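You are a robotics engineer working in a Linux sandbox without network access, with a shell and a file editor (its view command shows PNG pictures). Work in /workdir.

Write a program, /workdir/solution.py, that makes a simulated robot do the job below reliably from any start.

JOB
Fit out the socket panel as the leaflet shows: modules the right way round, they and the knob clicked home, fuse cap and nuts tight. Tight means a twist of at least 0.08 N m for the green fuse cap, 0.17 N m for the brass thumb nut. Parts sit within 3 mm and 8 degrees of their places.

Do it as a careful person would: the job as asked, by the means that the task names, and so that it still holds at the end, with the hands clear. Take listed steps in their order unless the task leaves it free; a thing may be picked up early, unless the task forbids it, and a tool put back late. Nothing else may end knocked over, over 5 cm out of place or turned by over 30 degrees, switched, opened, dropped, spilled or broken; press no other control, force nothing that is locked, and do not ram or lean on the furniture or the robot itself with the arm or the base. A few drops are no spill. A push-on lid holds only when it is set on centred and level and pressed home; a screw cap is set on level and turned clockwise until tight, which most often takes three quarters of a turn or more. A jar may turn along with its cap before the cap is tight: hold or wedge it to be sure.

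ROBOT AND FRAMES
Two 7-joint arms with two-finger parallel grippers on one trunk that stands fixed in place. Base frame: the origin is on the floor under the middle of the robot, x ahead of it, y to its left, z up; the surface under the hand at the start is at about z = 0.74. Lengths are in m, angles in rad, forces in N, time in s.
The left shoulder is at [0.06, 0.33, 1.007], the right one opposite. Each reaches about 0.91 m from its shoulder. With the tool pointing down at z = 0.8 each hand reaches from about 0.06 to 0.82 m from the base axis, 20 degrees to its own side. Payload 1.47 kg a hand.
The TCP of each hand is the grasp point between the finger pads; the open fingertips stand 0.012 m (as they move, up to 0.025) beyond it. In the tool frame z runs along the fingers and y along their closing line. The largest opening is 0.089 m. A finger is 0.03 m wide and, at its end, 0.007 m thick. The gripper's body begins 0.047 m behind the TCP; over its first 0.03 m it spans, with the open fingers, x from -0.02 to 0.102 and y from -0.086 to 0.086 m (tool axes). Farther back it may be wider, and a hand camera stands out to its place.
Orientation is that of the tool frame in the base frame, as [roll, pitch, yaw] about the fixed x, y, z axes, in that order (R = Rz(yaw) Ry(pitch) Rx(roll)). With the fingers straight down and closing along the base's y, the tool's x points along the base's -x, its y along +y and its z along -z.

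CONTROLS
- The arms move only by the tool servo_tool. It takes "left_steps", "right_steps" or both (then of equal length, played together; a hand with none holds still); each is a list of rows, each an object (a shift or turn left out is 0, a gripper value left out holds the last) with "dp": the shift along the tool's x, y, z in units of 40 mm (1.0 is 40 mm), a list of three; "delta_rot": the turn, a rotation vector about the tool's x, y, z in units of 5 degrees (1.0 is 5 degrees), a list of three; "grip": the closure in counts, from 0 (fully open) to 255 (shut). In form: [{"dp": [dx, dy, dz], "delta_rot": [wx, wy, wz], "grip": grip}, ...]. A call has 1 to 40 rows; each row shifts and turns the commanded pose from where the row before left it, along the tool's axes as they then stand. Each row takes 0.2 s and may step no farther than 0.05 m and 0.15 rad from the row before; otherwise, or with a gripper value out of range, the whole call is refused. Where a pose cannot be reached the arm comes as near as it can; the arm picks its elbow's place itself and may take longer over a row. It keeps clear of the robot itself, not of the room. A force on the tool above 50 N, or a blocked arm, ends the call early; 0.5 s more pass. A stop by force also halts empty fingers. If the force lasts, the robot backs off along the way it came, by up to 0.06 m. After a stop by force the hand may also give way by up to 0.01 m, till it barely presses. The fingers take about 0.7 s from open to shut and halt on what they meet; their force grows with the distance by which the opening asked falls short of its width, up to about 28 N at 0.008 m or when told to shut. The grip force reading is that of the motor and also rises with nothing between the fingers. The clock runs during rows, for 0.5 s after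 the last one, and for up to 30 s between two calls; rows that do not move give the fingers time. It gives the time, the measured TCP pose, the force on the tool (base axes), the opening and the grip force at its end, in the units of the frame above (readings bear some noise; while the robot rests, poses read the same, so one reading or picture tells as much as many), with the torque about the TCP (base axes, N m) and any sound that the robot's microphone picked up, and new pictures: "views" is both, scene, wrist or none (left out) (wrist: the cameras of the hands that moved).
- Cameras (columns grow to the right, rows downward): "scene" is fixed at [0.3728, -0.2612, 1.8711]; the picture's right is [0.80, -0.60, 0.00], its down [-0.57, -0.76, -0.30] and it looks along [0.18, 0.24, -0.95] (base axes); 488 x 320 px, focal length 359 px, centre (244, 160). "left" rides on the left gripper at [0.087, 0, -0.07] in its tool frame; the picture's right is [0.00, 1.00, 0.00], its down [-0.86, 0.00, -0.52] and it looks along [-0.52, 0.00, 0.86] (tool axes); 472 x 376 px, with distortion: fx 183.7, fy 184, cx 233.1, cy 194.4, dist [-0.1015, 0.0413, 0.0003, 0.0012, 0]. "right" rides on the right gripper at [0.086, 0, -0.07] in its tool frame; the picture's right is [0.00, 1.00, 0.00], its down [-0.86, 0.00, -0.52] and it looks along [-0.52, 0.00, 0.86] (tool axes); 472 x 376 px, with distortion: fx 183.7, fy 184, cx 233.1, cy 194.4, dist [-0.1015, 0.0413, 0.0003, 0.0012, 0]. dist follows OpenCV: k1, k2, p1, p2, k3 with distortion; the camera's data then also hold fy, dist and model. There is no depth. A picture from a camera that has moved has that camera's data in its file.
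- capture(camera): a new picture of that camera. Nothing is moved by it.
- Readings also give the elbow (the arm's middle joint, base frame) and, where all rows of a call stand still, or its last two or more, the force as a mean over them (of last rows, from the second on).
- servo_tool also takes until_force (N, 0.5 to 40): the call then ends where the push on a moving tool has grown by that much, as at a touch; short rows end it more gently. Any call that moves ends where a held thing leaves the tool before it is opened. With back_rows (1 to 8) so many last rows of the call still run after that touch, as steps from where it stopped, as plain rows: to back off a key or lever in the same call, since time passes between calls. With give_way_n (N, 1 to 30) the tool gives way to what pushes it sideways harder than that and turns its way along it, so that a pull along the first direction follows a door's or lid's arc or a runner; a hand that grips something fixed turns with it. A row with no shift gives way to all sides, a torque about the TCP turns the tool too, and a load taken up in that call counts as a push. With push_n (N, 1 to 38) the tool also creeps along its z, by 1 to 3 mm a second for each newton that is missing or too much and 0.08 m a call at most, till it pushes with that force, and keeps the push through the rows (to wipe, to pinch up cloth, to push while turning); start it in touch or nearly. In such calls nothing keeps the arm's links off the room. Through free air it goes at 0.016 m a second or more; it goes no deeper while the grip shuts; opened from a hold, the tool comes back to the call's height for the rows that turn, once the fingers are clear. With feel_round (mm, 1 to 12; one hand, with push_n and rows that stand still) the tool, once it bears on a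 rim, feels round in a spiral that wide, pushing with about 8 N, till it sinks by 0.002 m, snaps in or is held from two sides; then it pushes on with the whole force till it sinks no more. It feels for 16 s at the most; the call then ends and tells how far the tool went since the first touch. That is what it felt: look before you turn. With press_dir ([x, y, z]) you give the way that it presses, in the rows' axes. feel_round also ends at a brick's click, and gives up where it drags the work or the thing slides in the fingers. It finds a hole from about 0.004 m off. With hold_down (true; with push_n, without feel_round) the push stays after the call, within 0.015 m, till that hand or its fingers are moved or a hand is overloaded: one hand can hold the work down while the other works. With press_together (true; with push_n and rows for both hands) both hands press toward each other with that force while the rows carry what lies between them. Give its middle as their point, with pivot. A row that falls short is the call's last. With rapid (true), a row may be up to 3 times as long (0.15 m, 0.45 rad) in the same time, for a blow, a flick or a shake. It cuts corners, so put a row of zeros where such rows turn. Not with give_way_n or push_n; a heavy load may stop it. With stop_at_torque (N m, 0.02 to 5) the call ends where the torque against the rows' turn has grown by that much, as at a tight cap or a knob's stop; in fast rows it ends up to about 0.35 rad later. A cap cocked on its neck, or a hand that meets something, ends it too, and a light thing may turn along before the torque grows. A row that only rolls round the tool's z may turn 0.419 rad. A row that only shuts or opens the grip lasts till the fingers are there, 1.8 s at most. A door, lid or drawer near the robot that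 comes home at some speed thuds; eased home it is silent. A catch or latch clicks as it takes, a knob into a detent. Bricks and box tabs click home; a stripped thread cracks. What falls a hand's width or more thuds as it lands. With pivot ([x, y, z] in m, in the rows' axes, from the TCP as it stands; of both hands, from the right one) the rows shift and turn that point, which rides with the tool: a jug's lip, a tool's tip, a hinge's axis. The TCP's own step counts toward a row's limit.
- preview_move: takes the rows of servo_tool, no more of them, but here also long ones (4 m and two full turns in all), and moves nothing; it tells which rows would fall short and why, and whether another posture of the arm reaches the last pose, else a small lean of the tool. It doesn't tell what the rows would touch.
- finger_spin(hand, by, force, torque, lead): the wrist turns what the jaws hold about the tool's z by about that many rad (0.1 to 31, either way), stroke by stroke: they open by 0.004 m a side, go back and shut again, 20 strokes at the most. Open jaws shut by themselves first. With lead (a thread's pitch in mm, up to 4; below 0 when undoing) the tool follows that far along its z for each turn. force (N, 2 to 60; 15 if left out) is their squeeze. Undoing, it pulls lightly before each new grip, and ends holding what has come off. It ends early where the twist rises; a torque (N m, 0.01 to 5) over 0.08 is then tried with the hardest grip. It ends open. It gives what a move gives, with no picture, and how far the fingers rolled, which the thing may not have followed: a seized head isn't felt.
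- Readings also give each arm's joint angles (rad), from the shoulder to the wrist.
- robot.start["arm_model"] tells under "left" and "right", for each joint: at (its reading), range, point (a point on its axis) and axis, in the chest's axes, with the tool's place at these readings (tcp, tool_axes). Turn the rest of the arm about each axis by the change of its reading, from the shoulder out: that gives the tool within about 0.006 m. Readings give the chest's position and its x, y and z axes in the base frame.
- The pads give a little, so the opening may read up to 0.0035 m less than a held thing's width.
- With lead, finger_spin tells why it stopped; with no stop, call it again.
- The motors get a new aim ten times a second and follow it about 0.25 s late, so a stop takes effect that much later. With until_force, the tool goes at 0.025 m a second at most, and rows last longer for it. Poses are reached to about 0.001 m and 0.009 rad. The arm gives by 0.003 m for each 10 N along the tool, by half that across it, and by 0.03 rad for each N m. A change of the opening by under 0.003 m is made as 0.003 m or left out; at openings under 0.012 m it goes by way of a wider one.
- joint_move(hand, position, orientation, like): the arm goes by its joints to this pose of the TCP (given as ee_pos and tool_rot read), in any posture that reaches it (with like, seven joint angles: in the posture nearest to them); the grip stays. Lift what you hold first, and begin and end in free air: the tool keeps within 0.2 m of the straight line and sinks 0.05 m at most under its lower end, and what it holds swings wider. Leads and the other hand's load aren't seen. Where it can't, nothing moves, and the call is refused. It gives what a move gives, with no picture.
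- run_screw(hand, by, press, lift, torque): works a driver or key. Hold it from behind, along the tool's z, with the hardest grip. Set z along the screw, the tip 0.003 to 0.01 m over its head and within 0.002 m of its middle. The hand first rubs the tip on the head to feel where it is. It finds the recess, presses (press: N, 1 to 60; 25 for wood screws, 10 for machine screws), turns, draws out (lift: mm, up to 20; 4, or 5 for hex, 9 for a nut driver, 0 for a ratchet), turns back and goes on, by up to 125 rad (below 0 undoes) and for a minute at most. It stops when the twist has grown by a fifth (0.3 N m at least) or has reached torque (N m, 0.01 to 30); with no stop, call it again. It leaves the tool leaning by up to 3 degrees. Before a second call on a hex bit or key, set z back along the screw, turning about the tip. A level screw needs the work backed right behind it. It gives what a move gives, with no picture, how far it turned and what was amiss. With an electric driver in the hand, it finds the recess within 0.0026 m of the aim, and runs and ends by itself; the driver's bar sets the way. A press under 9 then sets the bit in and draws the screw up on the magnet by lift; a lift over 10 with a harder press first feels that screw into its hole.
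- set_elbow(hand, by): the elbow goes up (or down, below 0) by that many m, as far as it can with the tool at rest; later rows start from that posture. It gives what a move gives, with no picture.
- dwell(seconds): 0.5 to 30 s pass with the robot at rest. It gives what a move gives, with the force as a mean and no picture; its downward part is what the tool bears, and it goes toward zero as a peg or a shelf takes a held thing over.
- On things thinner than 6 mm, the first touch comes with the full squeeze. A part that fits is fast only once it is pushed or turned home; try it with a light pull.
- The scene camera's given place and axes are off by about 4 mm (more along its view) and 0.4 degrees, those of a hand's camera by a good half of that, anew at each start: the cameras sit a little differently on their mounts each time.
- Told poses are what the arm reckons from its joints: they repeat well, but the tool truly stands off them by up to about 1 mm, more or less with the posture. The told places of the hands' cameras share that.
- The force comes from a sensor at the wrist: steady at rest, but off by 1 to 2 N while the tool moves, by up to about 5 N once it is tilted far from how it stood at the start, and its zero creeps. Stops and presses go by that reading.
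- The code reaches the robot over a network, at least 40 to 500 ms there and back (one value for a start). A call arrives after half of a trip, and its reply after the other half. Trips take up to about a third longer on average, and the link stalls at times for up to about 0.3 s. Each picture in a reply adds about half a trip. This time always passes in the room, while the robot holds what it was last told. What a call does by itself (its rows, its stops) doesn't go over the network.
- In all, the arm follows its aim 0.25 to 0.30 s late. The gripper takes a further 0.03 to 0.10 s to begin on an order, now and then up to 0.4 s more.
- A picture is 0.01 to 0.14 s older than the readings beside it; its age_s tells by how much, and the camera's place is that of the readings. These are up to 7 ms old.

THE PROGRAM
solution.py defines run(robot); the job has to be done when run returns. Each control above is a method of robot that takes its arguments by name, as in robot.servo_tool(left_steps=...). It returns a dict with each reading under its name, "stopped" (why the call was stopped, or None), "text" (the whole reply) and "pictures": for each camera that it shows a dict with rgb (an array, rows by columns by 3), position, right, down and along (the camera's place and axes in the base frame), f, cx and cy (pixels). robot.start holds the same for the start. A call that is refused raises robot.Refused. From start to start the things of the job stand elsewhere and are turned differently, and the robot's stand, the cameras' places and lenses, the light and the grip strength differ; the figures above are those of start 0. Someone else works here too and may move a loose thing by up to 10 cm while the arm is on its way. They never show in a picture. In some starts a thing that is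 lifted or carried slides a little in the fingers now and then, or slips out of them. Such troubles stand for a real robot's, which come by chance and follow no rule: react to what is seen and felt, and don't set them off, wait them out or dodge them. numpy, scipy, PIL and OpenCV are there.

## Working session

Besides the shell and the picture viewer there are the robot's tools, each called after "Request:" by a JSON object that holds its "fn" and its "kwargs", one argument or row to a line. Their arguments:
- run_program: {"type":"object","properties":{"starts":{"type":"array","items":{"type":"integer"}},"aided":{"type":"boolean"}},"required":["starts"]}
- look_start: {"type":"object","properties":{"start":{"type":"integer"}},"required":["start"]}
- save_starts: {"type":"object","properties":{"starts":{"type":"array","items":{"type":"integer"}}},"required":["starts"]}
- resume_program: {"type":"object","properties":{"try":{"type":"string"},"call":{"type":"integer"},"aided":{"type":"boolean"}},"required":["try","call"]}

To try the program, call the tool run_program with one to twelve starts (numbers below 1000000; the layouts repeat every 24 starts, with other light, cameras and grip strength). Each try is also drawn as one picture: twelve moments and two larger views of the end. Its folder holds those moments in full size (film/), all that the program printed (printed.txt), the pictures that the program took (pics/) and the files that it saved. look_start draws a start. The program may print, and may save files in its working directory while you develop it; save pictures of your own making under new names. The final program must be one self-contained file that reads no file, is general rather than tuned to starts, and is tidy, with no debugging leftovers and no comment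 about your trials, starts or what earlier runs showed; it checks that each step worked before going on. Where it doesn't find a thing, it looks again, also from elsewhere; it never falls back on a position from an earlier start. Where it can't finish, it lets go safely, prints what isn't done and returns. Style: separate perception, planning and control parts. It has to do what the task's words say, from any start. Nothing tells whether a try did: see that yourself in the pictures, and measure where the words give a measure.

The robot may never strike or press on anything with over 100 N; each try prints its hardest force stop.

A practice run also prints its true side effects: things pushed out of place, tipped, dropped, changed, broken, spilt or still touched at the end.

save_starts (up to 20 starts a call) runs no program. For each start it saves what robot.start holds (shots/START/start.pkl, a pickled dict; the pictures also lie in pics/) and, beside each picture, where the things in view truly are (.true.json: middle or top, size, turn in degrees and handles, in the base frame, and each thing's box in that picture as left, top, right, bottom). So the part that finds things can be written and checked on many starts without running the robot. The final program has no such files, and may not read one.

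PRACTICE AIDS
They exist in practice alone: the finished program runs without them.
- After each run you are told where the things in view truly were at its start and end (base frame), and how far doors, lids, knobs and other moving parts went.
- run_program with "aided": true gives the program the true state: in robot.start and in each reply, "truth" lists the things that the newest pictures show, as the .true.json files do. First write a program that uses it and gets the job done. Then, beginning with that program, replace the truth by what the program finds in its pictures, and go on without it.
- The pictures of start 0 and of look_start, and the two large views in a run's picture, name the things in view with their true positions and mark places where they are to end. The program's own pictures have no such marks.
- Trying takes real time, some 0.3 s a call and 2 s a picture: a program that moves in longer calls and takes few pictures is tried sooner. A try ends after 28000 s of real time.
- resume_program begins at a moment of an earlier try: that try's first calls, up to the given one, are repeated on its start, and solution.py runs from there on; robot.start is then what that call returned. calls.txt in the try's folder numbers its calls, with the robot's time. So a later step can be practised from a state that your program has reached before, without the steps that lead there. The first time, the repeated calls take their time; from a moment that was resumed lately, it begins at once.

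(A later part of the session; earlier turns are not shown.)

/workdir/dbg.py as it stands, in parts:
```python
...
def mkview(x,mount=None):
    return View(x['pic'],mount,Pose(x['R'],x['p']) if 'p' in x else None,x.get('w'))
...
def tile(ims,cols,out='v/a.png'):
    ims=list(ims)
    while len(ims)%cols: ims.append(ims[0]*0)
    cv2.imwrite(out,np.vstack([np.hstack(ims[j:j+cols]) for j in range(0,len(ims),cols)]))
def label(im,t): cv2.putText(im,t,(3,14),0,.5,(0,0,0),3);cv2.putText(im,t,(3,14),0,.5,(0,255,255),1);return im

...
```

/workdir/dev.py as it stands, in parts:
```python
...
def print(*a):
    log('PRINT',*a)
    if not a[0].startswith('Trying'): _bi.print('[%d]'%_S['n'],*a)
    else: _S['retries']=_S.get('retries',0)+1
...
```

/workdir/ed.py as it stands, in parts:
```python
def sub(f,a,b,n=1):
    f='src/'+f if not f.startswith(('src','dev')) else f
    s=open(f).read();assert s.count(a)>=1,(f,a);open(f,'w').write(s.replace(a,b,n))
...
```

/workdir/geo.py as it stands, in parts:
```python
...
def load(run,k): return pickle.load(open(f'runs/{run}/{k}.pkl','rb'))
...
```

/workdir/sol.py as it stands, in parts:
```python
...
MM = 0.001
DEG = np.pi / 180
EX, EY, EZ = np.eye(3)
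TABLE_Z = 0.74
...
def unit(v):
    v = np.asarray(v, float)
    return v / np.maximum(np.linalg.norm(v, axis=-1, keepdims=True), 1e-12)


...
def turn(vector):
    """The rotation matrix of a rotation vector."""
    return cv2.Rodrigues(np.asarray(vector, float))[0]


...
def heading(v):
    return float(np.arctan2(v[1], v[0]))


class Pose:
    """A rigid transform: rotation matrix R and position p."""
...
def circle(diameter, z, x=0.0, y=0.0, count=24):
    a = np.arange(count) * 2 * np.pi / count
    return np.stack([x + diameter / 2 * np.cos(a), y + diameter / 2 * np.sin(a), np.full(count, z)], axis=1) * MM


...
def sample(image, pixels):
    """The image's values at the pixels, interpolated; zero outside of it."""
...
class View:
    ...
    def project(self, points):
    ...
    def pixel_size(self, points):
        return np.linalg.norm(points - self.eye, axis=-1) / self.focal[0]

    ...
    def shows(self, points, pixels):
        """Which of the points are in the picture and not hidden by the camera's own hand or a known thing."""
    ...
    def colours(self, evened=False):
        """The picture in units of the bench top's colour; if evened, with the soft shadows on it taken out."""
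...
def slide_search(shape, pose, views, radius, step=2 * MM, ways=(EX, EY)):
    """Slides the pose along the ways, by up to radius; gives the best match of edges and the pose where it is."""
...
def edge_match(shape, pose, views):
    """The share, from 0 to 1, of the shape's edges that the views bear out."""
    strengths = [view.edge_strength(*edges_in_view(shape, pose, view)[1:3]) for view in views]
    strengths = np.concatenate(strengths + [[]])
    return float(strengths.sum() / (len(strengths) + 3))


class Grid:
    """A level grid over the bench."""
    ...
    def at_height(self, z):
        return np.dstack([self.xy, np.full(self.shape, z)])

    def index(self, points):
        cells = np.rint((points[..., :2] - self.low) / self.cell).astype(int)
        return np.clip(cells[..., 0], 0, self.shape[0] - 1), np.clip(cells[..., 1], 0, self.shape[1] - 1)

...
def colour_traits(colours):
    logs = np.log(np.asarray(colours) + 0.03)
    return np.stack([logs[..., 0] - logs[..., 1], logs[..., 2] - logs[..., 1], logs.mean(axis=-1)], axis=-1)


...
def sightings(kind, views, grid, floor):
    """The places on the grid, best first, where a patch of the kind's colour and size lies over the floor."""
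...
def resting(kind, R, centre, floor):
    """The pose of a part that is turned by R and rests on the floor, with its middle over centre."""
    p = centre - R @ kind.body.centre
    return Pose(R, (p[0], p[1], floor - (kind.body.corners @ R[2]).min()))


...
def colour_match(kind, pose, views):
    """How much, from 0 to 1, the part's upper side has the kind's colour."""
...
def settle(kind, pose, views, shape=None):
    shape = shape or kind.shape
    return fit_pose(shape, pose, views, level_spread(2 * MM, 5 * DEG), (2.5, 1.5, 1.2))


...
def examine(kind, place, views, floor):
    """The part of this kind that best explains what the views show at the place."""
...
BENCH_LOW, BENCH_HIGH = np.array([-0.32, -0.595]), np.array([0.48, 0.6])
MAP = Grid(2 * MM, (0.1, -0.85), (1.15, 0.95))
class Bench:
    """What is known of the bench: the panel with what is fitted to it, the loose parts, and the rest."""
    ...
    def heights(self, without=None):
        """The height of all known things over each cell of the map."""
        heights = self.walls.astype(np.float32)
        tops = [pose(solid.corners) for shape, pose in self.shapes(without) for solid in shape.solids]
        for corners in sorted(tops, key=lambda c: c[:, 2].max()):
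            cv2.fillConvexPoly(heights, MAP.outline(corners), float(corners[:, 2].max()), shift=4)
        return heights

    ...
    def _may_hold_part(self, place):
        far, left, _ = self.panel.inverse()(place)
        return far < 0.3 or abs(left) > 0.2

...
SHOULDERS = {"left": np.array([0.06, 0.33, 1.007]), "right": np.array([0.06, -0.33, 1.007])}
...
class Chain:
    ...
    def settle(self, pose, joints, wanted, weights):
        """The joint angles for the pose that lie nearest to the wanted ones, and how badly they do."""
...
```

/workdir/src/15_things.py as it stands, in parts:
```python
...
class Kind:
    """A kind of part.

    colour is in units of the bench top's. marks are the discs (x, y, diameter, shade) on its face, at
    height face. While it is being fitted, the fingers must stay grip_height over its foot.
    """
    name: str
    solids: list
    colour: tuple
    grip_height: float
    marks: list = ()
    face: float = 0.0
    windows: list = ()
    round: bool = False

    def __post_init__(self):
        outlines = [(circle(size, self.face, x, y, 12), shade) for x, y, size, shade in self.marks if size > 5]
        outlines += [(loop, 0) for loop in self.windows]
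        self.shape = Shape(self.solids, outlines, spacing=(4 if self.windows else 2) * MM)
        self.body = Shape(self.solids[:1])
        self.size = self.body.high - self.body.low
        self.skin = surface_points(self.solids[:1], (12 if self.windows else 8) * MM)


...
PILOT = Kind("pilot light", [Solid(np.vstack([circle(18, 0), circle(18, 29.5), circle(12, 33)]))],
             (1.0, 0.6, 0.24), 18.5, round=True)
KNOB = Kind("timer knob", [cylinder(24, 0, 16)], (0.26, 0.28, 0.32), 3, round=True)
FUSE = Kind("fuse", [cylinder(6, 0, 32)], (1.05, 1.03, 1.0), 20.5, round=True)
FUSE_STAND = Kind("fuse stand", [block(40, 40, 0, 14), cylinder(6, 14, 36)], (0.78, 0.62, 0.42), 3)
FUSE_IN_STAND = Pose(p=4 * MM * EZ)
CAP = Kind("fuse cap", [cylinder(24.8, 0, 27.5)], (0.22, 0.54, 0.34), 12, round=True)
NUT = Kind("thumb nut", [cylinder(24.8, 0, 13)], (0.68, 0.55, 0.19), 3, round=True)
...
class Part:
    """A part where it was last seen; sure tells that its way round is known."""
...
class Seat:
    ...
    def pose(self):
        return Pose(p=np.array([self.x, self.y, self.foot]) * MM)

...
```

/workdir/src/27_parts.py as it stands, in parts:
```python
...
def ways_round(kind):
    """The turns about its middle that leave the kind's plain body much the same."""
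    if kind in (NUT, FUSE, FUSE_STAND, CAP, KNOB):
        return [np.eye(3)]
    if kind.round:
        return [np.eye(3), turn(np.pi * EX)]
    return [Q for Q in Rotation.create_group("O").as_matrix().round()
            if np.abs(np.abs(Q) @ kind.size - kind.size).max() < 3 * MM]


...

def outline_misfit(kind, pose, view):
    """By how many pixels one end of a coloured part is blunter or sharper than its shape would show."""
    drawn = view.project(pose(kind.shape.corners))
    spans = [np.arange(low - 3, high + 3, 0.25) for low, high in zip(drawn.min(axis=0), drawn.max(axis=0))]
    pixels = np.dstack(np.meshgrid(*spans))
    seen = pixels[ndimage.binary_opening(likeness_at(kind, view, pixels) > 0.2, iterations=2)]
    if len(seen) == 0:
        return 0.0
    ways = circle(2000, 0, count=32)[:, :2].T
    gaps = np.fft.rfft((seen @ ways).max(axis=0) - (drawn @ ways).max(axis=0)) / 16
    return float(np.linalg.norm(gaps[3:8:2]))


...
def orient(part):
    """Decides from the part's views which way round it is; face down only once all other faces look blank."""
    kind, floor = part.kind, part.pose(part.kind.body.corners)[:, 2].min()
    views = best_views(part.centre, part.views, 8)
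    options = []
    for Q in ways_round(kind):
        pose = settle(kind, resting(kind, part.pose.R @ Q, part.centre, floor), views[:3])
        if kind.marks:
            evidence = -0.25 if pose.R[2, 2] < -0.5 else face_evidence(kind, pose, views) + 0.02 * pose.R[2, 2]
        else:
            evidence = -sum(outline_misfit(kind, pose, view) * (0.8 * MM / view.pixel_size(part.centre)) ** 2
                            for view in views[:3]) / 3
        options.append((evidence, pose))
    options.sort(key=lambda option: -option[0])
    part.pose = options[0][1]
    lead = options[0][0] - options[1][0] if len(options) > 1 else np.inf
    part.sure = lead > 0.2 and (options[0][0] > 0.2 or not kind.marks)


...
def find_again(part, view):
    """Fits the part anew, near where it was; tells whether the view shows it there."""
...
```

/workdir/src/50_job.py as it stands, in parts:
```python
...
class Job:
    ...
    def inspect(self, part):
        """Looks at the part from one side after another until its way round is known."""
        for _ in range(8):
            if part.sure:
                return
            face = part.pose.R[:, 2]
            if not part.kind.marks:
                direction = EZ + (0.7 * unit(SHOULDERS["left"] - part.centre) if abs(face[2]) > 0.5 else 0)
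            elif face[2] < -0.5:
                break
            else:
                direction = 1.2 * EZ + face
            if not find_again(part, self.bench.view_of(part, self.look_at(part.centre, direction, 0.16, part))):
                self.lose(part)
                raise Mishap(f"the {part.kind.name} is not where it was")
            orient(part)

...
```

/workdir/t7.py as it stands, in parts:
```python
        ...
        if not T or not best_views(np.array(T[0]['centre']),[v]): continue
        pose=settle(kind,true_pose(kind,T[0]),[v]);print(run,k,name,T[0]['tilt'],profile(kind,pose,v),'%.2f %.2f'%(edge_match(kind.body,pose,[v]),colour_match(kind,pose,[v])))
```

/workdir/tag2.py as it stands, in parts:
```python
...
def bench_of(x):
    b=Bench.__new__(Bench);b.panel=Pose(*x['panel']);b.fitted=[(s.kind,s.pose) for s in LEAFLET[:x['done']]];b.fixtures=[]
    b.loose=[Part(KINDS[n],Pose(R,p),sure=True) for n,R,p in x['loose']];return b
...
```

View /workdir/v/a.png

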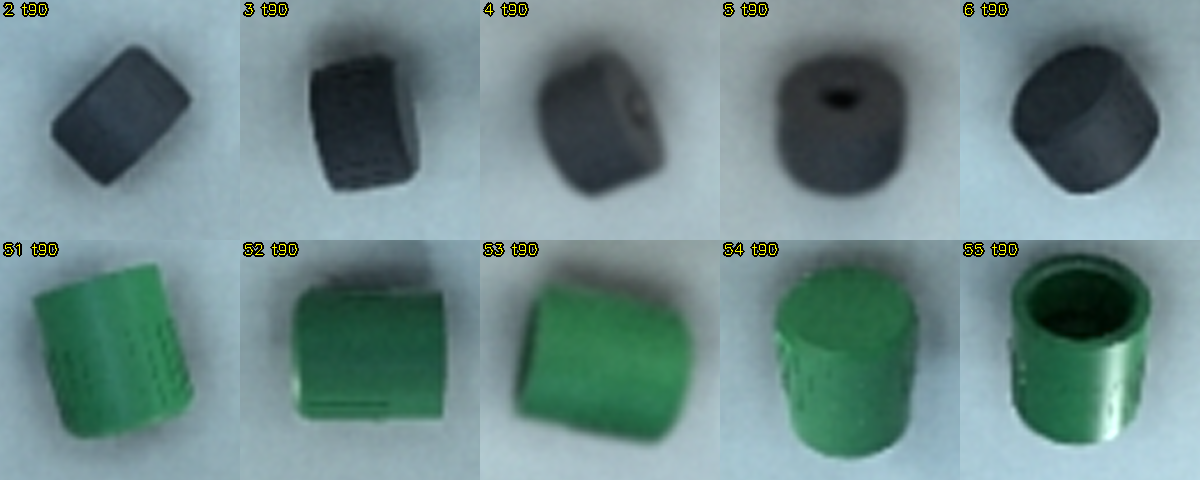

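```bash
cd /workdir; cat > e.py <<'E'
from ed import *
sub('15_things.py','''    height face. While it is being fitted, the fingers must stay grip_height over its foot.
''','''    height face; bore is the diameter of a hole in its foot alone. While it is being fitted, the fingers
    must stay grip_height over its foot.
''')
sub('15_things.py','''    round: bool = False
''','''    round: bool = False
    bore: float = 0.0
''')
sub('15_things.py','(0.26, 0.28, 0.32), 3, round=True)','(0.26, 0.28, 0.32), 3, round=True, bore=7)')
sub('15_things.py','(0.22, 0.54, 0.34), 12, round=True)','(0.22, 0.54, 0.34), 12, round=True, bore=19)')
sub('27_parts.py','(NUT, FUSE, FUSE_STAND, CAP, KNOB)','(NUT, FUSE, FUSE_STAND)')
sub('27_parts.py','''def outline_misfit(''','''def bore_evidence(kind, pose, views):
    """Above 0 where the views show a dark bore in the part's foot or a plain top, below 0 for the reverse."""
    evidence = 0.0
    for z, outward in ((0, -1), (kind.size[2] / MM, 1)):
        rings = pose([circle(size, z) for size in (0.4 * kind.bore, (kind.bore + kind.size[0] / MM) / 2)])
        middle = rings[0].mean(axis=0)
        for view in views:
            facing, pixels = outward * unit(view.eye - middle) @ pose.R[:, 2], view.project(rings)
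            if facing > 0.45 and view.shows(rings[0], pixels[0]).all():
                inner, outer = np.median(sample(view.colours(), pixels).mean(axis=2), axis=1)
                plain = min(inner / np.clip(outer, 0.02, 1.2 * np.mean(kind.colour)), 1.0)
                evidence += outward * (plain - 0.62) * min(1.0, facing * (1.3 * MM / view.pixel_size(middle)) ** 2)
    return evidence


def outline_misfit(''')
sub('27_parts.py','''        else:
            evidence = -sum(outline''','''        elif kind.bore:
            evidence = bore_evidence(kind, pose, views)
        else:
            evidence = -sum(outline''')
sub('50_job.py','''            if not part.kind.marks:
                direction = EZ + (0.7 * unit(SHOULDERS["left"] - part.centre) if abs(face[2]) > 0.5 else 0)
            elif face[2] < -0.5:
                break
            else:
                direction = 1.2 * EZ + face
''','''            if part.kind.marks and face[2] < -0.5:
                break
            if part.kind.round and abs(face[2]) > 0.5:
                direction = EZ + 0.7 * unit(SHOULDERS["left"] - part.centre)
            else:
                direction = EZ if part.kind is PILOT else 1.2 * EZ + face
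''')
E
python e.py; ./build.sh; cat > t8.py <<'E'
from t7 import *
for run,ks,kind in [('021_start5',[0,2,3,4,5,6,7,9,10,11,12,13,14,18,16,20],KNOB),('021_start5',[47,49,51,52,53,54,55,56,58,59,60,61,62,63,71,73],CAP)]:
    for k in ks:
        x=load(run,'v%03d'%k);v=mkview(x,x['mount'])
        part=[Part(kind,Pose(R,p),sure=True) for n,R,p in x['loose'] if n==kind.name][0]
        r=find_again(part,v);pose=part.pose;orient(part)
        print(k,r,pose.R[:,2].round(1),'%.2f'%bore_evidence(kind,pose,[v]),part.sure,part.pose.R[:,2].round(1))
E
python t8.py; python t3.py 021_start5:23:451,150,743:21 021_start5:24:451,150,743:21 021_start5:25:451,150,743:31 021_start5:26:451,150,743:31 021_start5:27:451,150,743:31 021_start5:28:451,150,743:31
```

```text
0 True [-0. -0. -1.] -0.38 True [0. 0. 1.]
2 True [-0.3  1.  -0. ] 0.00 False [-0.3  1.  -0. ]
3 True [-0.2  1.  -0. ] 0.00 False [-0.3  1.   0. ]
4 True [-0.3  1.   0. ] 0.00 False [-0.3  1.   0. ]
5 True [-0.3  1.  -0. ] -0.23 True [ 0.2 -1.  -0. ]
6 True [-0.3  0.9  0. ] -0.38 True [ 0.4 -0.9 -0. ]
7 True [-0.3  1.   0. ] -0.48 True [ 0.3 -1.  -0. ]
9 True [-0. -0.  1.] -0.35 True [ 0.  0. -1.]
10 True [-0. -0.  1.] -0.50 True [ 0.  0. -1.]
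11 True [-0. -0.  1.] -0.53 True [ 0.  0. -1.]
12 True [-0. -0.  1.] -0.53 True [ 0. -0. -1.]
13 True [-0. -0.  1.] -0.46 True [ 0. -0. -1.]
14 True [-0. -0.  1.] -0.60 True [-0.  0. -1.]
18 True [0.5 0.9 0. ] 0.38 True [0.5 0.9 0. ]
16 True [1.  0.1 0. ] 0.38 True [1. 0. 0.]
20 True [-0. -0.  1.] 0.38 True [ 0. -0.  1.]
47 True [-0. -0. -1.] -0.38 True [0. 0. 1.]
49 True [-0.  0. -1.] -0.28 True [ 0. -0.  1.]
51 True [-0.3 -1.  -0. ] 0.00 False [-0.3 -1.  -0. ]
52 True [-0.3 -1.  -0. ] 0.00 False [-0.3 -1.  -0. ]
53 True [-0.2 -1.  -0. ] 0.00 False [-0.2 -1.  -0. ]
54 True [-0.3 -1.  -0. ] -0.35 True [0.3 1.  0. ]
55 True [-0.3 -1.  -0. ] -0.35 True [ 0.3  1.  -0. ]
56 True [-0.3 -1.   0. ] -0.41 True [ 0.3  1.  -0. ]
58 True [-0. -0.  1.] -0.30 True [ 0.  0. -1.]
59 True [-0. -0.  1.] -0.52 True [-0.  0. -1.]
60 True [-0. -0.  1.] -0.44 True [ 0.  0. -1.]
61 True [-0. -0.  1.] -0.45 True [-0. -0. -1.]
62 True [-0. -0.  1.] -0.47 True [ 0.  0. -1.]
63 True [-0. -0.  1.] -0.52 True [-0.  0. -1.]
71 True [-0.3 -1.   0. ] 0.31 True [-0.3 -1.   0. ]
73 True [0. 0. 1.] 0.38 True [ 0. -0.  1.]
021_start5:23:451,150,743:21 [('white cartridg', [0.451, 0.15, 0.743], 136.0, 90)]
021_start5:24:451,150,743:21 [('white cartridg', [0.451, 0.15, 0.743], 136.0, 90)]
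021_start5:25:451,150,743:31 [('white cartridg', [0.451, 0.15, 0.743], 136.0, 90)]
021_start5:26:451,150,743:31 [('white cartridg', [0.451, 0.15, 0.743], 136.0, 90)]
021_start5:27:451,150,743:31 [('white cartridg', [0.451, 0.15, 0.743], 136.0, 90)]
021_start5:28:451,150,743:31 [('white cartridg', [0.451, 0.15, 0.743], 136.0, 90)]
```

View /workdir/v/a.png

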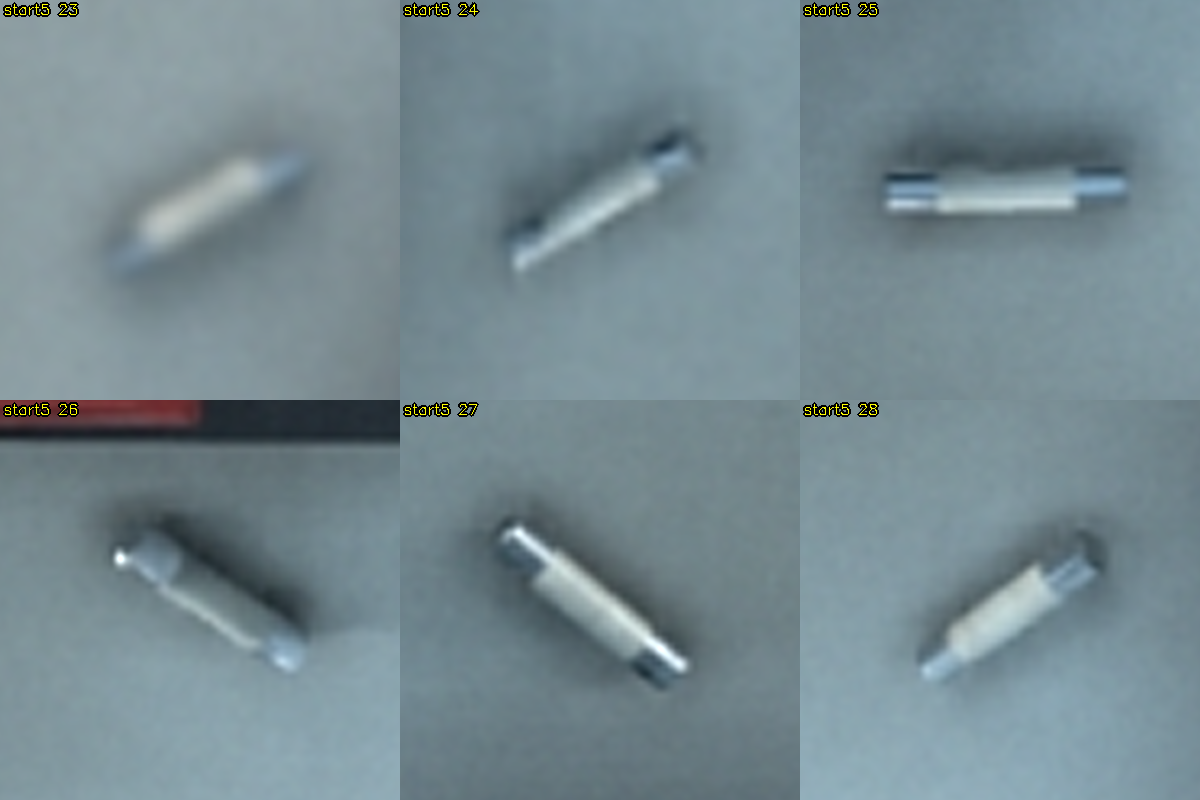

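```bash
cd /workdir; cat > t9.py <<'E'
from dbg import *
from tag2 import bench_of
import sol,sys
true=resting(FUSE,turn(46*DEG*EZ)@turn(np.pi/2*EY),np.array([.451,.150,.743]),TABLE_Z)
V={}
for k in range(23,31):
    x=load('021_start5','v%03d'%k);v=V[k]=mkview(x,x['mount'])
    pose=settle(FUSE,slide_search(FUSE.body,true,[v],5*MM,.5*MM)[1],[v])
    pts=pose(np.array([[0,0,z] for z in np.linspace(10,22,7)])*MM)+2*MM*EZ
    print(k,[np.median(sample(v.colours(e),v.project(pts)),axis=0).round(2) for e in (False,True)],(pose(FUSE.body.centre)*1000).round(1),'%.1f'%(heading(pose.R[:,2])/DEG),'%.2f %.2f'%(edge_match(FUSE.body,pose,[v]),colour_match(FUSE,pose,[v])))
x=load('021_start5','v023');b=Bench(Pose(*x['panel']));b0=bench_of(x);b.loose=b0.loose;b.fitted=b0.fitted
grid = Grid(2.5 * MM, b.panel.p[:2] + BENCH_LOW, b.panel.p[:2] + BENCH_HIGH);H=b.heights()
for vs in ([23],[24],[23,24]):
    views=[V[k] for k in vs]
    places=[p for p in sightings(FUSE,views,grid,TABLE_Z) if H[MAP.index(p)]<p[2] and b._may_hold_part(p)]
    print(vs,len(places),[(i,p) for i,p in enumerate(places) if np.linalg.norm(p-true(FUSE.body.centre))<.02])
    for p in places[:19]:
        q=examine(FUSE,p,views,TABLE_Z)
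        if q and q.match>.2: print('   ',(q.centre*1000).round(),q.pose.R[:,2].round(2),'%.2f'%q.match)
E
python t9.py
```

```text
23 [array([0.7 , 0.72, 0.72], dtype=float32), array([0.77, 0.79, 0.79], dtype=float32)] [454.3 144.8 743. ] 46.2 0.51 0.43
24 [array([0.62, 0.65, 0.66], dtype=float32), array([0.7 , 0.73, 0.74], dtype=float32)] [454.3 145.1 743. ] 47.7 0.41 0.31
25 [array([0.54, 0.56, 0.56], dtype=float32), array([0.62, 0.64, 0.65], dtype=float32)] [454.4 145.2 743. ] 47.0 0.56 0.23
26 [array([0.58, 0.58, 0.57], dtype=float32), array([0.72, 0.72, 0.71], dtype=float32)] [455.8 148.8 743. ] 45.4 0.44 0.21
27 [array([1.21, 1.09, 1.01], dtype=float32), array([1.48, 1.34, 1.24], dtype=float32)] [448.4 150.6 743. ] 45.6 0.45 0.35
28 [array([1.22, 1.14, 1.09], dtype=float32), array([1.44, 1.34, 1.27], dtype=float32)] [451.1 148.7 743. ] 45.5 0.47 0.67
29 [array([0.63, 0.64, 0.62], dtype=float32), array([0.75, 0.76, 0.74], dtype=float32)] [453.  145.9 743. ] 47.7 0.42 0.25
30 [array([0.42, 0.46, 0.46], dtype=float32), array([0.47, 0.51, 0.53], dtype=float32)] [455. 146. 743.] 48.6 0.43 0.16
[23] 86 []
    [691. 248. 743.] [ 0.14  0.99 -0.  ] 0.26
    [688. 235. 743.] [1. 0. 0.] 0.36
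    [819.  50. 743.] [ 0.03 -1.    0.  ] 0.26
    [699. 230. 743.] [1.   0.06 0.  ] 0.39
    [642. 236. 743.] [ 1.    0.01 -0.  ] 0.31
[24] 94 []
    [276. 272. 743.] [0.77 0.64 0.  ] 0.24
    [282. 264. 743.] [ 0.87  0.49 -0.  ] 0.22
    [479. 146. 743.] [ 0.86 -0.51 -0.  ] 0.27
    [610. 251. 743.] [ 0.76 -0.65 -0.  ] 0.21
    [606. 262. 743.] [ 1.   -0.01 -0.  ] 0.23
    [274. 157. 743.] [ 0.77 -0.64 -0.  ] 0.29
    [659. 210. 743.] [ 0. -1.  0.] 0.28
[23, 24] 91 []
    [819.  50. 743.] [ 0.03 -1.    0.  ] 0.26
    [659.  19. 743.] [-0.01 -1.   -0.  ] 0.24
    [649.  54. 743.] [ 0.01 -1.    0.  ] 0.41
```

```bash
cd /workdir; cat > t10.py <<'E'
from dbg import *
ims=[];ims2=[]
g=Grid(.5*MM,(.421,.12),(.481,.18))
for k in range(23,31):
    x=load('021_start5','v%03d'%k);v=mkview(x,x['mount'])
    c=sample(v.colours(),v.project(g.at_height(.744)));t=colour_traits(c);w=t[...,0]-t[...,1]
    ims.append(label(cv2.resize(cv2.cvtColor(np.uint8(np.clip(128+(w-np.median(w))*600,0,255)),cv2.COLOR_GRAY2BGR),(240,240)),'%d %.2f %.2f'%(k,w.max()-np.median(w),w.min()-np.median(w))))
    ims2.append(cv2.resize(np.uint8(np.clip(c[...,::-1]*150,0,255)),(240,240)))
tile(ims[:4]+ims2[:4]+ims[4:]+ims2[4:],4)
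E
python t10.py
```

```text
(no output)
```

View /workdir/v/a.png

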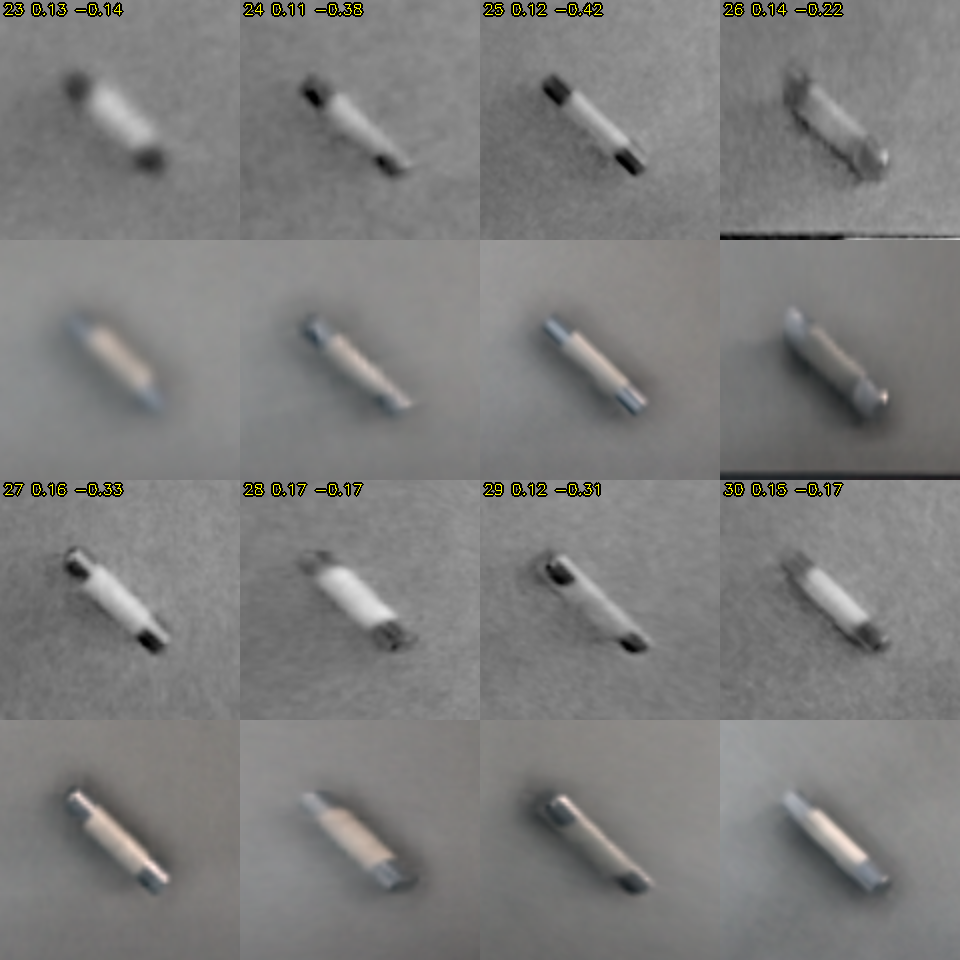

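```bash
cd /workdir; for r in runs/01[3-9]_start* runs/02*_start*; do [ -f $r/log.txt ] || continue; grep -n "left the tool\|slipped out" $r/log.txt | cut -d: -f1 | while read n; do echo "$r: $(awk -v n=$n 'NR<=n && /=====/{s=$0} NR<=n && /PLAN/{p=$0} NR==n{print substr(s,1,50); print "    " substr(p,1,130); print "    " substr($0,1,100)}' $r/log.txt)"; awk -v n=$n 'NR>n && /SEARCHED/{print "    " substr($0,1,200); exit}' $r/log.txt; done; done
```

```text
runs/014_start0: [1220 1672s] ===== the pilot light at 86 mm in the
    [1222 1676s] PLAN left (378.1 82.4 770.3 tw169 ln-18) w18/32  -> (347.8 60.5 766.4 tw255 ln72) relay 1.46
    [1233 1696s]     servo l 3  p [347.3  61.2 796.4] F [ 0.   0.1 -1.8] w0.0 q [   9   24    1  142   8
    [1237 1703s] SEARCHED pilot light [('0.60', array([344.2,  42.2, 749. ]))]
runs/014_start0: [1220 1672s] ===== the pilot light at 86 mm in the
    [1222 1676s] PLAN left (378.1 82.4 770.3 tw169 ln-18) w18/32  -> (347.8 60.5 766.4 tw255 ln72) relay 1.46
    [1233 1696s] PRINT Trying again: the left arm was stopped in row 3 (left hand): the held thing left 
    [1237 1703s] SEARCHED pilot light [('0.60', array([344.2,  42.2, 749. ]))]
runs/014_start0: [1404 2027s] ===== the thumb nut at -190 mm in the
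    [1420 2049s] PLAN right (342.4 40.6 768.3 tw60 ln0) w25/39  -> (529.4 -219.4 806.3 tw15 ln0) SEATS 0.01
    [1428 2057s]     servo r 2  p [342.8  41.  800.9] F [ 0.3  0.2 -0.4] w0.0 q [ 52  15   1 129  -1  37
    [1432 2062s] SEARCHED thumb nut [('0.60', array([ 888.4, -337.8,  746.5])), ('0.57', array([ 789.1, -390. ,  746.5])), ('0.49', array([ 865.5, -424.2,  746.5])), ('0.43', array([342.9,  40.8, 746.5]))
runs/014_start0: [1404 2027s] ===== the thumb nut at -190 mm in the
    [1420 2049s] PLAN right (342.4 40.6 768.3 tw60 ln0) w25/39  -> (529.4 -219.4 806.3 tw15 ln0) SEATS 0.01
    [1428 2057s] PRINT Trying again: the right arm was stopped in row 1 (right hand): the held thing lef
    [1432 2062s] SEARCHED thumb nut [('0.60', array([ 888.4, -337.8,  746.5])), ('0.57', array([ 789.1, -390. ,  746.5])), ('0.49', array([ 865.5, -424.2,  746.5])), ('0.43', array([342.9,  40.8, 746.5]))
runs/014_start0: [1504 2468s] ===== the thumb nut at 190 mm in the 
    [1504 2468s] PLAN left (342.9 40.8 768.3 tw-45 ln-0) w25/39  -> (528.4 160.6 806.3 tw-15 ln-0) SEATS 0.01
    [1512 2479s]     servo l 2  p [343.5  40.4 798.5] F [-0.7  0.6  0.3] w0.0 q [ 41   6   4 142  -1  32
    [1517 2486s] SEARCHED thumb nut [('0.60', array([ 596.1, -219.6,  812.1])), ('0.49', array([ 865.5, -424.2,  746.5])), ('0.41', array([345.1,  38.3, 746.5]))]
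runs/014_start0: [1504 2468s] ===== the thumb nut at 190 mm in the 
    [1504 2468s] PLAN left (342.9 40.8 768.3 tw-45 ln-0) w25/39  -> (528.4 160.6 806.3 tw-15 ln-0) SEATS 0.01
    [1512 2479s] PRINT Trying again: the left arm was stopped in row 2 (left hand): the held thing left 
    [1517 2486s] SEARCHED thumb nut [('0.60', array([ 596.1, -219.6,  812.1])), ('0.49', array([ 865.5, -424.2,  746.5])), ('0.41', array([345.1,  38.3, 746.5]))]
runs/014_start0: [1504 2468s] ===== the thumb nut at 190 mm in the 
    [1517 2486s] PLAN left (345.1 38.3 768.3 tw-75 ln-0) w25/39  -> (528.4 160.6 806.3 tw-15 ln-0) SEATS 0.01
    [1527 2498s]     joint l 0  p [345.6  38.8 823.5] F [-0.3  0.6 -0.1] w0.0 q [ 44   2   1 141   0  37
    [1531 2503s] SEARCHED thumb nut [('0.60', array([ 596.1, -219.6,  812.1])), ('0.49', array([ 865.5, -424.2,  746.5])), ('0.67', array([261.3,  29.1, 746.5]))]
runs/014_start0: [1504 2468s] ===== the thumb nut at 190 mm in the 
    [1517 2486s] PLAN left (345.1 38.3 768.3 tw-75 ln-0) w25/39  -> (528.4 160.6 806.3 tw-15 ln-0) SEATS 0.01
    [1527 2498s] PRINT Trying again: the left arm was stopped (left hand): the held thing left the tool.
    [1531 2503s] SEARCHED thumb nut [('0.60', array([ 596.1, -219.6,  812.1])), ('0.49', array([ 865.5, -424.2,  746.5])), ('0.67', array([261.3,  29.1, 746.5]))]
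runs/015_start2: [302 532s] ===== the pilot light at 86 mm in the n
    [306 538s] PLAN left (415.9 293.3 770.3 tw246 ln-18) w18/32  -> (397.4 -20.5 766.4 tw75 ln72) relay 1.31
    [316 554s]     joint l 0  p [469.3 206.  831.7] F [-0.5 -1.9  1.6] w0.0 q [ 30   9   0 133 -41  51  
    [320 561s] SEARCHED pilot light [('0.58', array([497. , 263.1, 749. ]))]
runs/015_start2: [302 532s] ===== the pilot light at 86 mm in the n
    [306 538s] PLAN left (415.9 293.3 770.3 tw246 ln-18) w18/32  -> (397.4 -20.5 766.4 tw75 ln72) relay 1.31
    [316 554s] PRINT Trying again: the left arm was stopped (left hand): the held thing left the tool.
    [320 561s] SEARCHED pilot light [('0.58', array([497. , 263.1, 749. ]))]
runs/015_start2: [547 1066s] ===== the narrow plate at 0 mm in the 
    [547 1066s] PLAN right (700.5 -79.7 776.6 tw90 ln-0) w46/60  -> (529.4 -79.9 794.6 tw90 ln0) SEATS 0.08
    [557 1081s]     joint r 0  p [700.4 -80.3 832.6] F [0.6 0.2 0. ] w0.0 q [ 20  53   2  60  -2  67 -68
    [562 1089s] SEARCHED narrow plate [('0.76', array([705.6, -79.2, 756. ]))]
runs/015_start2: [547 1066s] ===== the narrow plate at 0 mm in the 
    [547 1066s] PLAN right (700.5 -79.7 776.6 tw90 ln-0) w46/60  -> (529.4 -79.9 794.6 tw90 ln0) SEATS 0.08
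    [557 1081s] PRINT Trying again: the right arm was stopped (right hand): the held thing left the tool
    [562 1089s] SEARCHED narrow plate [('0.76', array([705.6, -79.2, 756. ]))]
runs/015_start2: [582 1120s] ===== the wide plate at 0 mm in the wi
    [597 1141s] PLAN right (403.8 0.5 763.2 tw90 ln0) w56/70  -> (596.4 -79.8 793.2 tw90 ln0) SEATS 0.34
    [604 1152s]     servo r 2  p [403.7  -0.7 793.1] F [0.9 0.3 0.2] w17.3 q [ 42  17   2 127  -1  36 -4
    [608 1157s] SEARCHED wide plate [('0.78', array([404.5,  -0.4, 744. ]))]
runs/015_start2: [582 1120s] ===== the wide plate at 0 mm in the wi
    [597 1141s] PLAN right (403.8 0.5 763.2 tw90 ln0) w56/70  -> (596.4 -79.8 793.2 tw90 ln0) SEATS 0.34
    [604 1152s] PRINT Trying again: the right arm was stopped in row 2 (right hand): the held thing left
    [608 1157s] SEARCHED wide plate [('0.78', array([404.5,  -0.4, 744. ]))]
runs/017_start11: [397 766s] ===== the pilot light at 86 mm in the n
    [416 799s] PLAN right (394.6 4.2 770.3 tw150 ln-18) w18/32  -> (348.1 -20.5 766.4 tw105 ln72) relay 1.27
    [427 821s]     servo r 3  p [348.3 -21.9 796.5] F [ 0.4 -0.4 -1.4] w0.0 q [  16   25    1  140   87 
    [431 827s] SEARCHED pilot light [('0.58', array([344.4, -24.6, 749. ]))]
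runs/017_start11: [397 766s] ===== the pilot light at 86 mm in the n
    [416 799s] PLAN right (394.6 4.2 770.3 tw150 ln-18) w18/32  -> (348.1 -20.5 766.4 tw105 ln72) relay 1.27
    [427 821s] PRINT Trying again: the right arm was stopped in row 3 (right hand): the held thing left 
    [431 827s] SEARCHED pilot light [('0.58', array([344.4, -24.6, 749. ]))]
runs/017_start11: [602 1223s] ===== the wide plate at 0 mm in the wi
    [617 1248s] PLAN left (697.1 23.1 777.1 tw-90 ln8) w56/70  -> (596.1 23.2 795.1 tw-90 ln8) SEATS 0.40
    [624 1261s]     servo l 2  p [697.3  23.5 807.5] F [ 0.  -0.6  0.5] w19.2 q [ 23  57   1  59   7  61
    [628 1266s] SEARCHED wide plate [('0.75', array([695.4,  24.3, 756. ]))]
runs/017_start11: [602 1223s] ===== the wide plate at 0 mm in the wi
    [617 1248s] PLAN left (697.1 23.1 777.1 tw-90 ln8) w56/70  -> (596.1 23.2 795.1 tw-90 ln8) SEATS 0.40
    [624 1261s] PRINT Trying again: the left arm was stopped in row 2 (left hand): the held thing left t
    [628 1266s] SEARCHED wide plate [('0.75', array([695.4,  24.3, 756. ]))]
runs/017_start11: [677 1536s] ===== the thumb nut at -190 mm in the 
    [677 1536s] PLAN right (778.1 -228.5 769.0 tw14 ln10) w25/39  -> (400.1 -2.5 769.0 tw45 ln10) relay 1.09
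    [684 1548s]     servo r 2  p [ 778.6 -228.2  802.7] F [-0.3 -0.4 -1.2] w0.0 q [ 8 55  0 63  1 51 -7]
    [688 1555s] SEARCHED thumb nut [('0.52', array([ 886.8, -361.2,  746.5])), ('0.50', array([ 834.5, -256.1,  746.5])), ('0.39', array([ 774.4, -213.7,  752.4]))]
runs/017_start11: [677 1536s] ===== the thumb nut at -190 mm in the 
    [677 1536s] PLAN right (778.1 -228.5 769.0 tw14 ln10) w25/39  -> (400.1 -2.5 769.0 tw45 ln10) relay 1.09
    [684 1548s] PRINT Trying again: the right arm was stopped in row 1 (right hand): the held thing left
    [688 1555s] SEARCHED thumb nut [('0.52', array([ 886.8, -361.2,  746.5])), ('0.50', array([ 834.5, -256.1,  746.5])), ('0.39', array([ 774.4, -213.7,  752.4]))]
runs/017_start12: [83 174s] ===== the charger at -142 mm in the wide
    [83 174s] PLAN right (617.2 -356.1 783.1 tw67 ln0) w42/56  -> (596.0 -121.5 797.1 tw90 ln0) SEATS 0.05
    [92 186s]     joint r 0  p [ 611.9 -182.4  861.7] F [-1.6  2.7  0.1] w0.0 q [ 13  26   2 101  -1  54
    [96 193s] SEARCHED charger [('0.32', array([ 623.4, -247.4,  756. ]))]
runs/017_start12: [83 174s] ===== the charger at -142 mm in the wide
    [83 174s] PLAN right (617.2 -356.1 783.1 tw67 ln0) w42/56  -> (596.0 -121.5 797.1 tw90 ln0) SEATS 0.05
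    [92 186s] PRINT Trying again: the right arm was stopped (right hand): the held thing left the tool.
    [96 193s] SEARCHED charger [('0.32', array([ 623.4, -247.4,  756. ]))]
runs/017_start12: [418 928s] ===== the wide plate at 0 mm in the wid
    [433 953s] PLAN left (700.1 47.0 777.1 tw-90 ln8) w56/70  -> (595.7 23.7 795.1 tw-90 ln8) SEATS 0.40
    [442 968s]     joint l 0  p [635.9  23.2 863.7] F [ 0.5 -1.6  3.8] w1.2 q [ 25  38   2  82   8  56 -
    [446 974s] SEARCHED wide plate [('0.51', array([659.1,  25.1, 756. ]))]
runs/017_start12: [418 928s] ===== the wide plate at 0 mm in the wid
    [433 953s] PLAN left (700.1 47.0 777.1 tw-90 ln8) w56/70  -> (595.7 23.7 795.1 tw-90 ln8) SEATS 0.40
    [442 968s] PRINT Trying again: the left arm was stopped (left hand): the held thing left the tool.
    [446 974s] SEARCHED wide plate [('0.51', array([659.1,  25.1, 756. ]))]
runs/017_start12: [618 1785s] ===== the thumb nut at 190 mm in the w
    [618 1785s] PLAN right (769.5 -427.9 769.0 tw-14 ln10) w25/39  -> (399.7 -2.5 769.0 tw45 ln10) relay 1.08
    [628 1804s]     joint r 0  p [ 653.5 -136.4  849.8] F [-1.8  8.2  2. ] w0.0 q [ 17  29   1 100   0  
    [633 1813s] SEARCHED thumb nut [('0.63', array([ 697. , -190. ,  746.5]))]
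runs/017_start12: [618 1785s] ===== the thumb nut at 190 mm in the w
    [618 1785s] PLAN right (769.5 -427.9 769.0 tw-14 ln10) w25/39  -> (399.7 -2.5 769.0 tw45 ln10) relay 1.08
    [628 1804s] PRINT Trying again: the right arm was stopped (right hand): the held thing left the tool
    [633 1813s] SEARCHED thumb nut [('0.63', array([ 697. , -190. ,  746.5]))]
runs/017_start12: [618 1785s] ===== the thumb nut at 190 mm in the w
    [633 1813s] PLAN right (697.0 -190.0 766.8 tw15 ln-0) w25/39  -> (402.2 0.0 766.8 tw15 ln-0) relay 1.06
    [643 1833s]     joint r 0  p [ 697.4 -190.1  822. ] F [-0.4 -1.1 -0.5] w0.0 q [12 45  1 76 -1 59 -2]
    [647 1840s] SEARCHED thumb nut [('0.45', array([ 697.4, -191.1,  746.5]))]
runs/017_start12: [618 1785s] ===== the thumb nut at 190 mm in the w
    [633 1813s] PLAN right (697.0 -190.0 766.8 tw15 ln-0) w25/39  -> (402.2 0.0 766.8 tw15 ln-0) relay 1.06
    [643 1833s] PRINT Trying again: the right arm was stopped (right hand): the held thing left the tool
    [647 1840s] SEARCHED thumb nut [('0.45', array([ 697.4, -191.1,  746.5]))]
runs/017_start13: [325 722s] ===== the red switch at 142 mm in the n
    [359 792s] PLAN left (342.3 0.2 784.3 tw15 ln-0) w22/36  -> (528.7 162.7 798.3 tw0 ln-0) SEATS 0.02
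    [369 812s]     joint l 0  p [446.8  64.9 849.6] F [3.8 1.6 1.2] w0.0 q [ 36   9  -1 127  -1  44  43]
    [374 821s] SEARCHED red switch [('0.57', array([403.5,  33.3, 755.5]))]
runs/017_start13: [325 722s] ===== the red switch at 142 mm in the n
    [359 792s] PLAN left (342.3 0.2 784.3 tw15 ln-0) w22/36  -> (528.7 162.7 798.3 tw0 ln-0) SEATS 0.02
    [369 812s] PRINT Trying again: the left arm was stopped (left hand): the held thing left the tool.
    [374 821s] SEARCHED red switch [('0.57', array([403.5,  33.3, 755.5]))]
runs/017_start6: [264 506s] ===== the red switch at 142 mm in the n
    [287 552s] PLAN left (342.9 0.2 784.1 tw255 ln0) w32/46  -> (529.3 162.5 798.1 tw90 ln0) SEATS 0.05
    [297 570s]     joint l 0  p [429.4  51.4 846.3] F [2.  1.6 0. ] w0.0 q [ 36   8   1 128   0  43  12]
    [302 578s] SEARCHED red switch [('0.61', array([417.5,  41.4, 755.5]))]
runs/017_start6: [264 506s] ===== the red switch at 142 mm in the n
    [287 552s] PLAN left (342.9 0.2 784.1 tw255 ln0) w32/46  -> (529.3 162.5 798.1 tw90 ln0) SEATS 0.05
    [297 570s] PRINT Trying again: the left arm was stopped (left hand): the held thing left the tool.
    [302 578s] SEARCHED red switch [('0.61', array([417.5,  41.4, 755.5]))]
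runs/017_start6: [518 1524s] ===== the thumb nut at 190 mm in the n
    [518 1524s] PLAN right (731.9 -341.6 766.8 tw-0 ln0) w25/39  -> (402.9 0.0 766.8 tw45 ln0) relay 1.05
    [526 1539s]     joint r 0  p [591.1 -91.2 842.6] F [-2.9  6.9  0.7] w0.0 q [23 29  1 99  0 52 -1] ['
    [531 1548s] SEARCHED thumb nut [('0.65', array([ 907.1, -207.7,  746.5])), ('0.51', array([ 647. , -137.1,  746.5]))]
runs/017_start6: [518 1524s] ===== the thumb nut at 190 mm in the n
    [518 1524s] PLAN right (731.9 -341.6 766.8 tw-0 ln0) w25/39  -> (402.9 0.0 766.8 tw45 ln0) relay 1.05
    [526 1539s] PRINT Trying again: the right arm was stopped (right hand): the held thing left the tool
    [531 1548s] SEARCHED thumb nut [('0.65', array([ 907.1, -207.7,  746.5])), ('0.51', array([ 647. , -137.1,  746.5]))]
runs/017_start6: [583 1879s] ===== the thumb nut at 190 mm in the w
    [599 1911s] PLAN left (373.2 -0.3 768.3 tw-45 ln0) w25/39  -> (596.3 210.0 806.3 tw-60 ln-0) SEATS 0.02
    [606 1924s]     servo l 2  p [373.6   0.4 798.7] F [ 0.4 -0.9 -1.4] w0.0 q [ 44  13   3 132  -1  35 
    [611 1932s] SEARCHED thumb nut [('0.61', array([373.6,  -0.6, 746.5]))]
runs/017_start6: [583 1879s] ===== the thumb nut at 190 mm in the w
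    [599 1911s] PLAN left (373.2 -0.3 768.3 tw-45 ln0) w25/39  -> (596.3 210.0 806.3 tw-60 ln-0) SEATS 0.02
    [606 1924s] PRINT Trying again: the left arm was stopped in row 2 (left hand): the held thing left t
    [611 1932s] SEARCHED thumb nut [('0.61', array([373.6,  -0.6, 746.5]))]
runs/017_start8: [132 274s] ===== the white switch at -142 mm in th
    [132 274s] PLAN left (585.7 330.5 770.7 tw-82 ln20) w32/46  -> (397.0 -0.0 770.7 tw0 ln20) relay 2.24
    [141 292s]     joint l 0  p [398.    0.7 826.4] F [-0.2 -0.3 -0.5] w0.0 q [ 47   8  -1 138 -36  25  
    [146 301s] SEARCHED white switch [('0.63', array([667.9, 459.6, 751. ])), ('0.57', array([459.2, 454.8, 751. ])), ('0.55', array([523.1, 374.1, 755.5])), ('0.60', array([359.5,  -4. , 751. ]))]
runs/017_start8: [132 274s] ===== the white switch at -142 mm in th
    [132 274s] PLAN left (585.7 330.5 770.7 tw-82 ln20) w32/46  -> (397.0 -0.0 770.7 tw0 ln20) relay 2.24
    [141 292s] PRINT Trying again: the left arm was stopped (left hand): the held thing left the tool.
    [146 301s] SEARCHED white switch [('0.63', array([667.9, 459.6, 751. ])), ('0.57', array([459.2, 454.8, 751. ])), ('0.55', array([523.1, 374.1, 755.5])), ('0.60', array([359.5,  -4. , 751. ]))]
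runs/017_start8: [132 274s] ===== the white switch at -142 mm in th
    [150 308s] PLAN right (357.8 -15.3 770.0 tw262 ln-18) w32/46  -> (352.3 -56.5 766.4 tw120 ln72) relay 1.33
    [161 334s]     joint r 0  p [326.7 -61.2 837.6] F [0.4 0.3 0.1] w0.0 q [ 27  -3   6 146  43  45 -48]
    [165 340s] SEARCHED white switch [('0.63', array([667.9, 459.6, 751. ])), ('0.57', array([459.2, 454.8, 751. ])), ('0.55', array([523.1, 374.1, 755.5])), ('0.53', array([311.8,  54.7, 751. ]))]
runs/017_start8: [132 274s] ===== the white switch at -142 mm in th
    [150 308s] PLAN right (357.8 -15.3 770.0 tw262 ln-18) w32/46  -> (352.3 -56.5 766.4 tw120 ln72) relay 1.33
    [161 334s] PRINT Trying again: the right arm was stopped (right hand): the held thing left the tool.
    [165 340s] SEARCHED white switch [('0.63', array([667.9, 459.6, 751. ])), ('0.57', array([459.2, 454.8, 751. ])), ('0.55', array([523.1, 374.1, 755.5])), ('0.53', array([311.8,  54.7, 751. ]))]
runs/017_start8: [624 1841s] ===== the thumb nut at 190 mm in the w
    [640 1874s] PLAN left (403.8 -0.1 768.3 tw-45 ln0) w25/39  -> (596.1 260.4 806.3 tw-60 ln0) SEATS 0.02
    [648 1891s]     servo l 2  p [403.2   0.  823.6] F [ 0.  -1.3 -1.3] w0.0 q [ 42  13   2 126  -1  41 
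    [653 1900s] SEARCHED thumb nut [('0.64', array([370.5, -44.7, 746.5]))]
runs/017_start8: [624 1841s] ===== the thumb nut at 190 mm in the w
    [640 1874s] PLAN left (403.8 -0.1 768.3 tw-45 ln0) w25/39  -> (596.1 260.4 806.3 tw-60 ln0) SEATS 0.02
    [648 1891s] PRINT Trying again: the left arm was stopped in row 2 (left hand): the held thing left t
    [653 1900s] SEARCHED thumb nut [('0.64', array([370.5, -44.7, 746.5]))]
runs/021_start5: [298 0s] ===== FLIP the timer knob at 86 mm in the
    [364 631s] PLAN left (343.0 0.6 768.3 tw-45 ln-0) w24/38  -> (596.1 105.2 815.3 tw-30 ln0) SEATS 0.02
    [374 645s]     joint l 0  p [500.7  47.5 842.7] F [2.8 5.6 0.2] w0.0 q [ 31  19   2 114  -1  47  -1]
    [378 652s] SEARCHED timer knob [('0.49', array([442.7, -19.7, 752. ]))]
runs/021_start5: [298 0s] ===== FLIP the timer knob at 86 mm in the
    [364 631s] PLAN left (343.0 0.6 768.3 tw-45 ln-0) w24/38  -> (596.1 105.2 815.3 tw-30 ln0) SEATS 0.02
    [374 645s] FLIPPED FIT FAILED the left arm was stopped (left hand): the held thing left the tool
    [378 652s] SEARCHED timer knob [('0.49', array([442.7, -19.7, 752. ]))]
```

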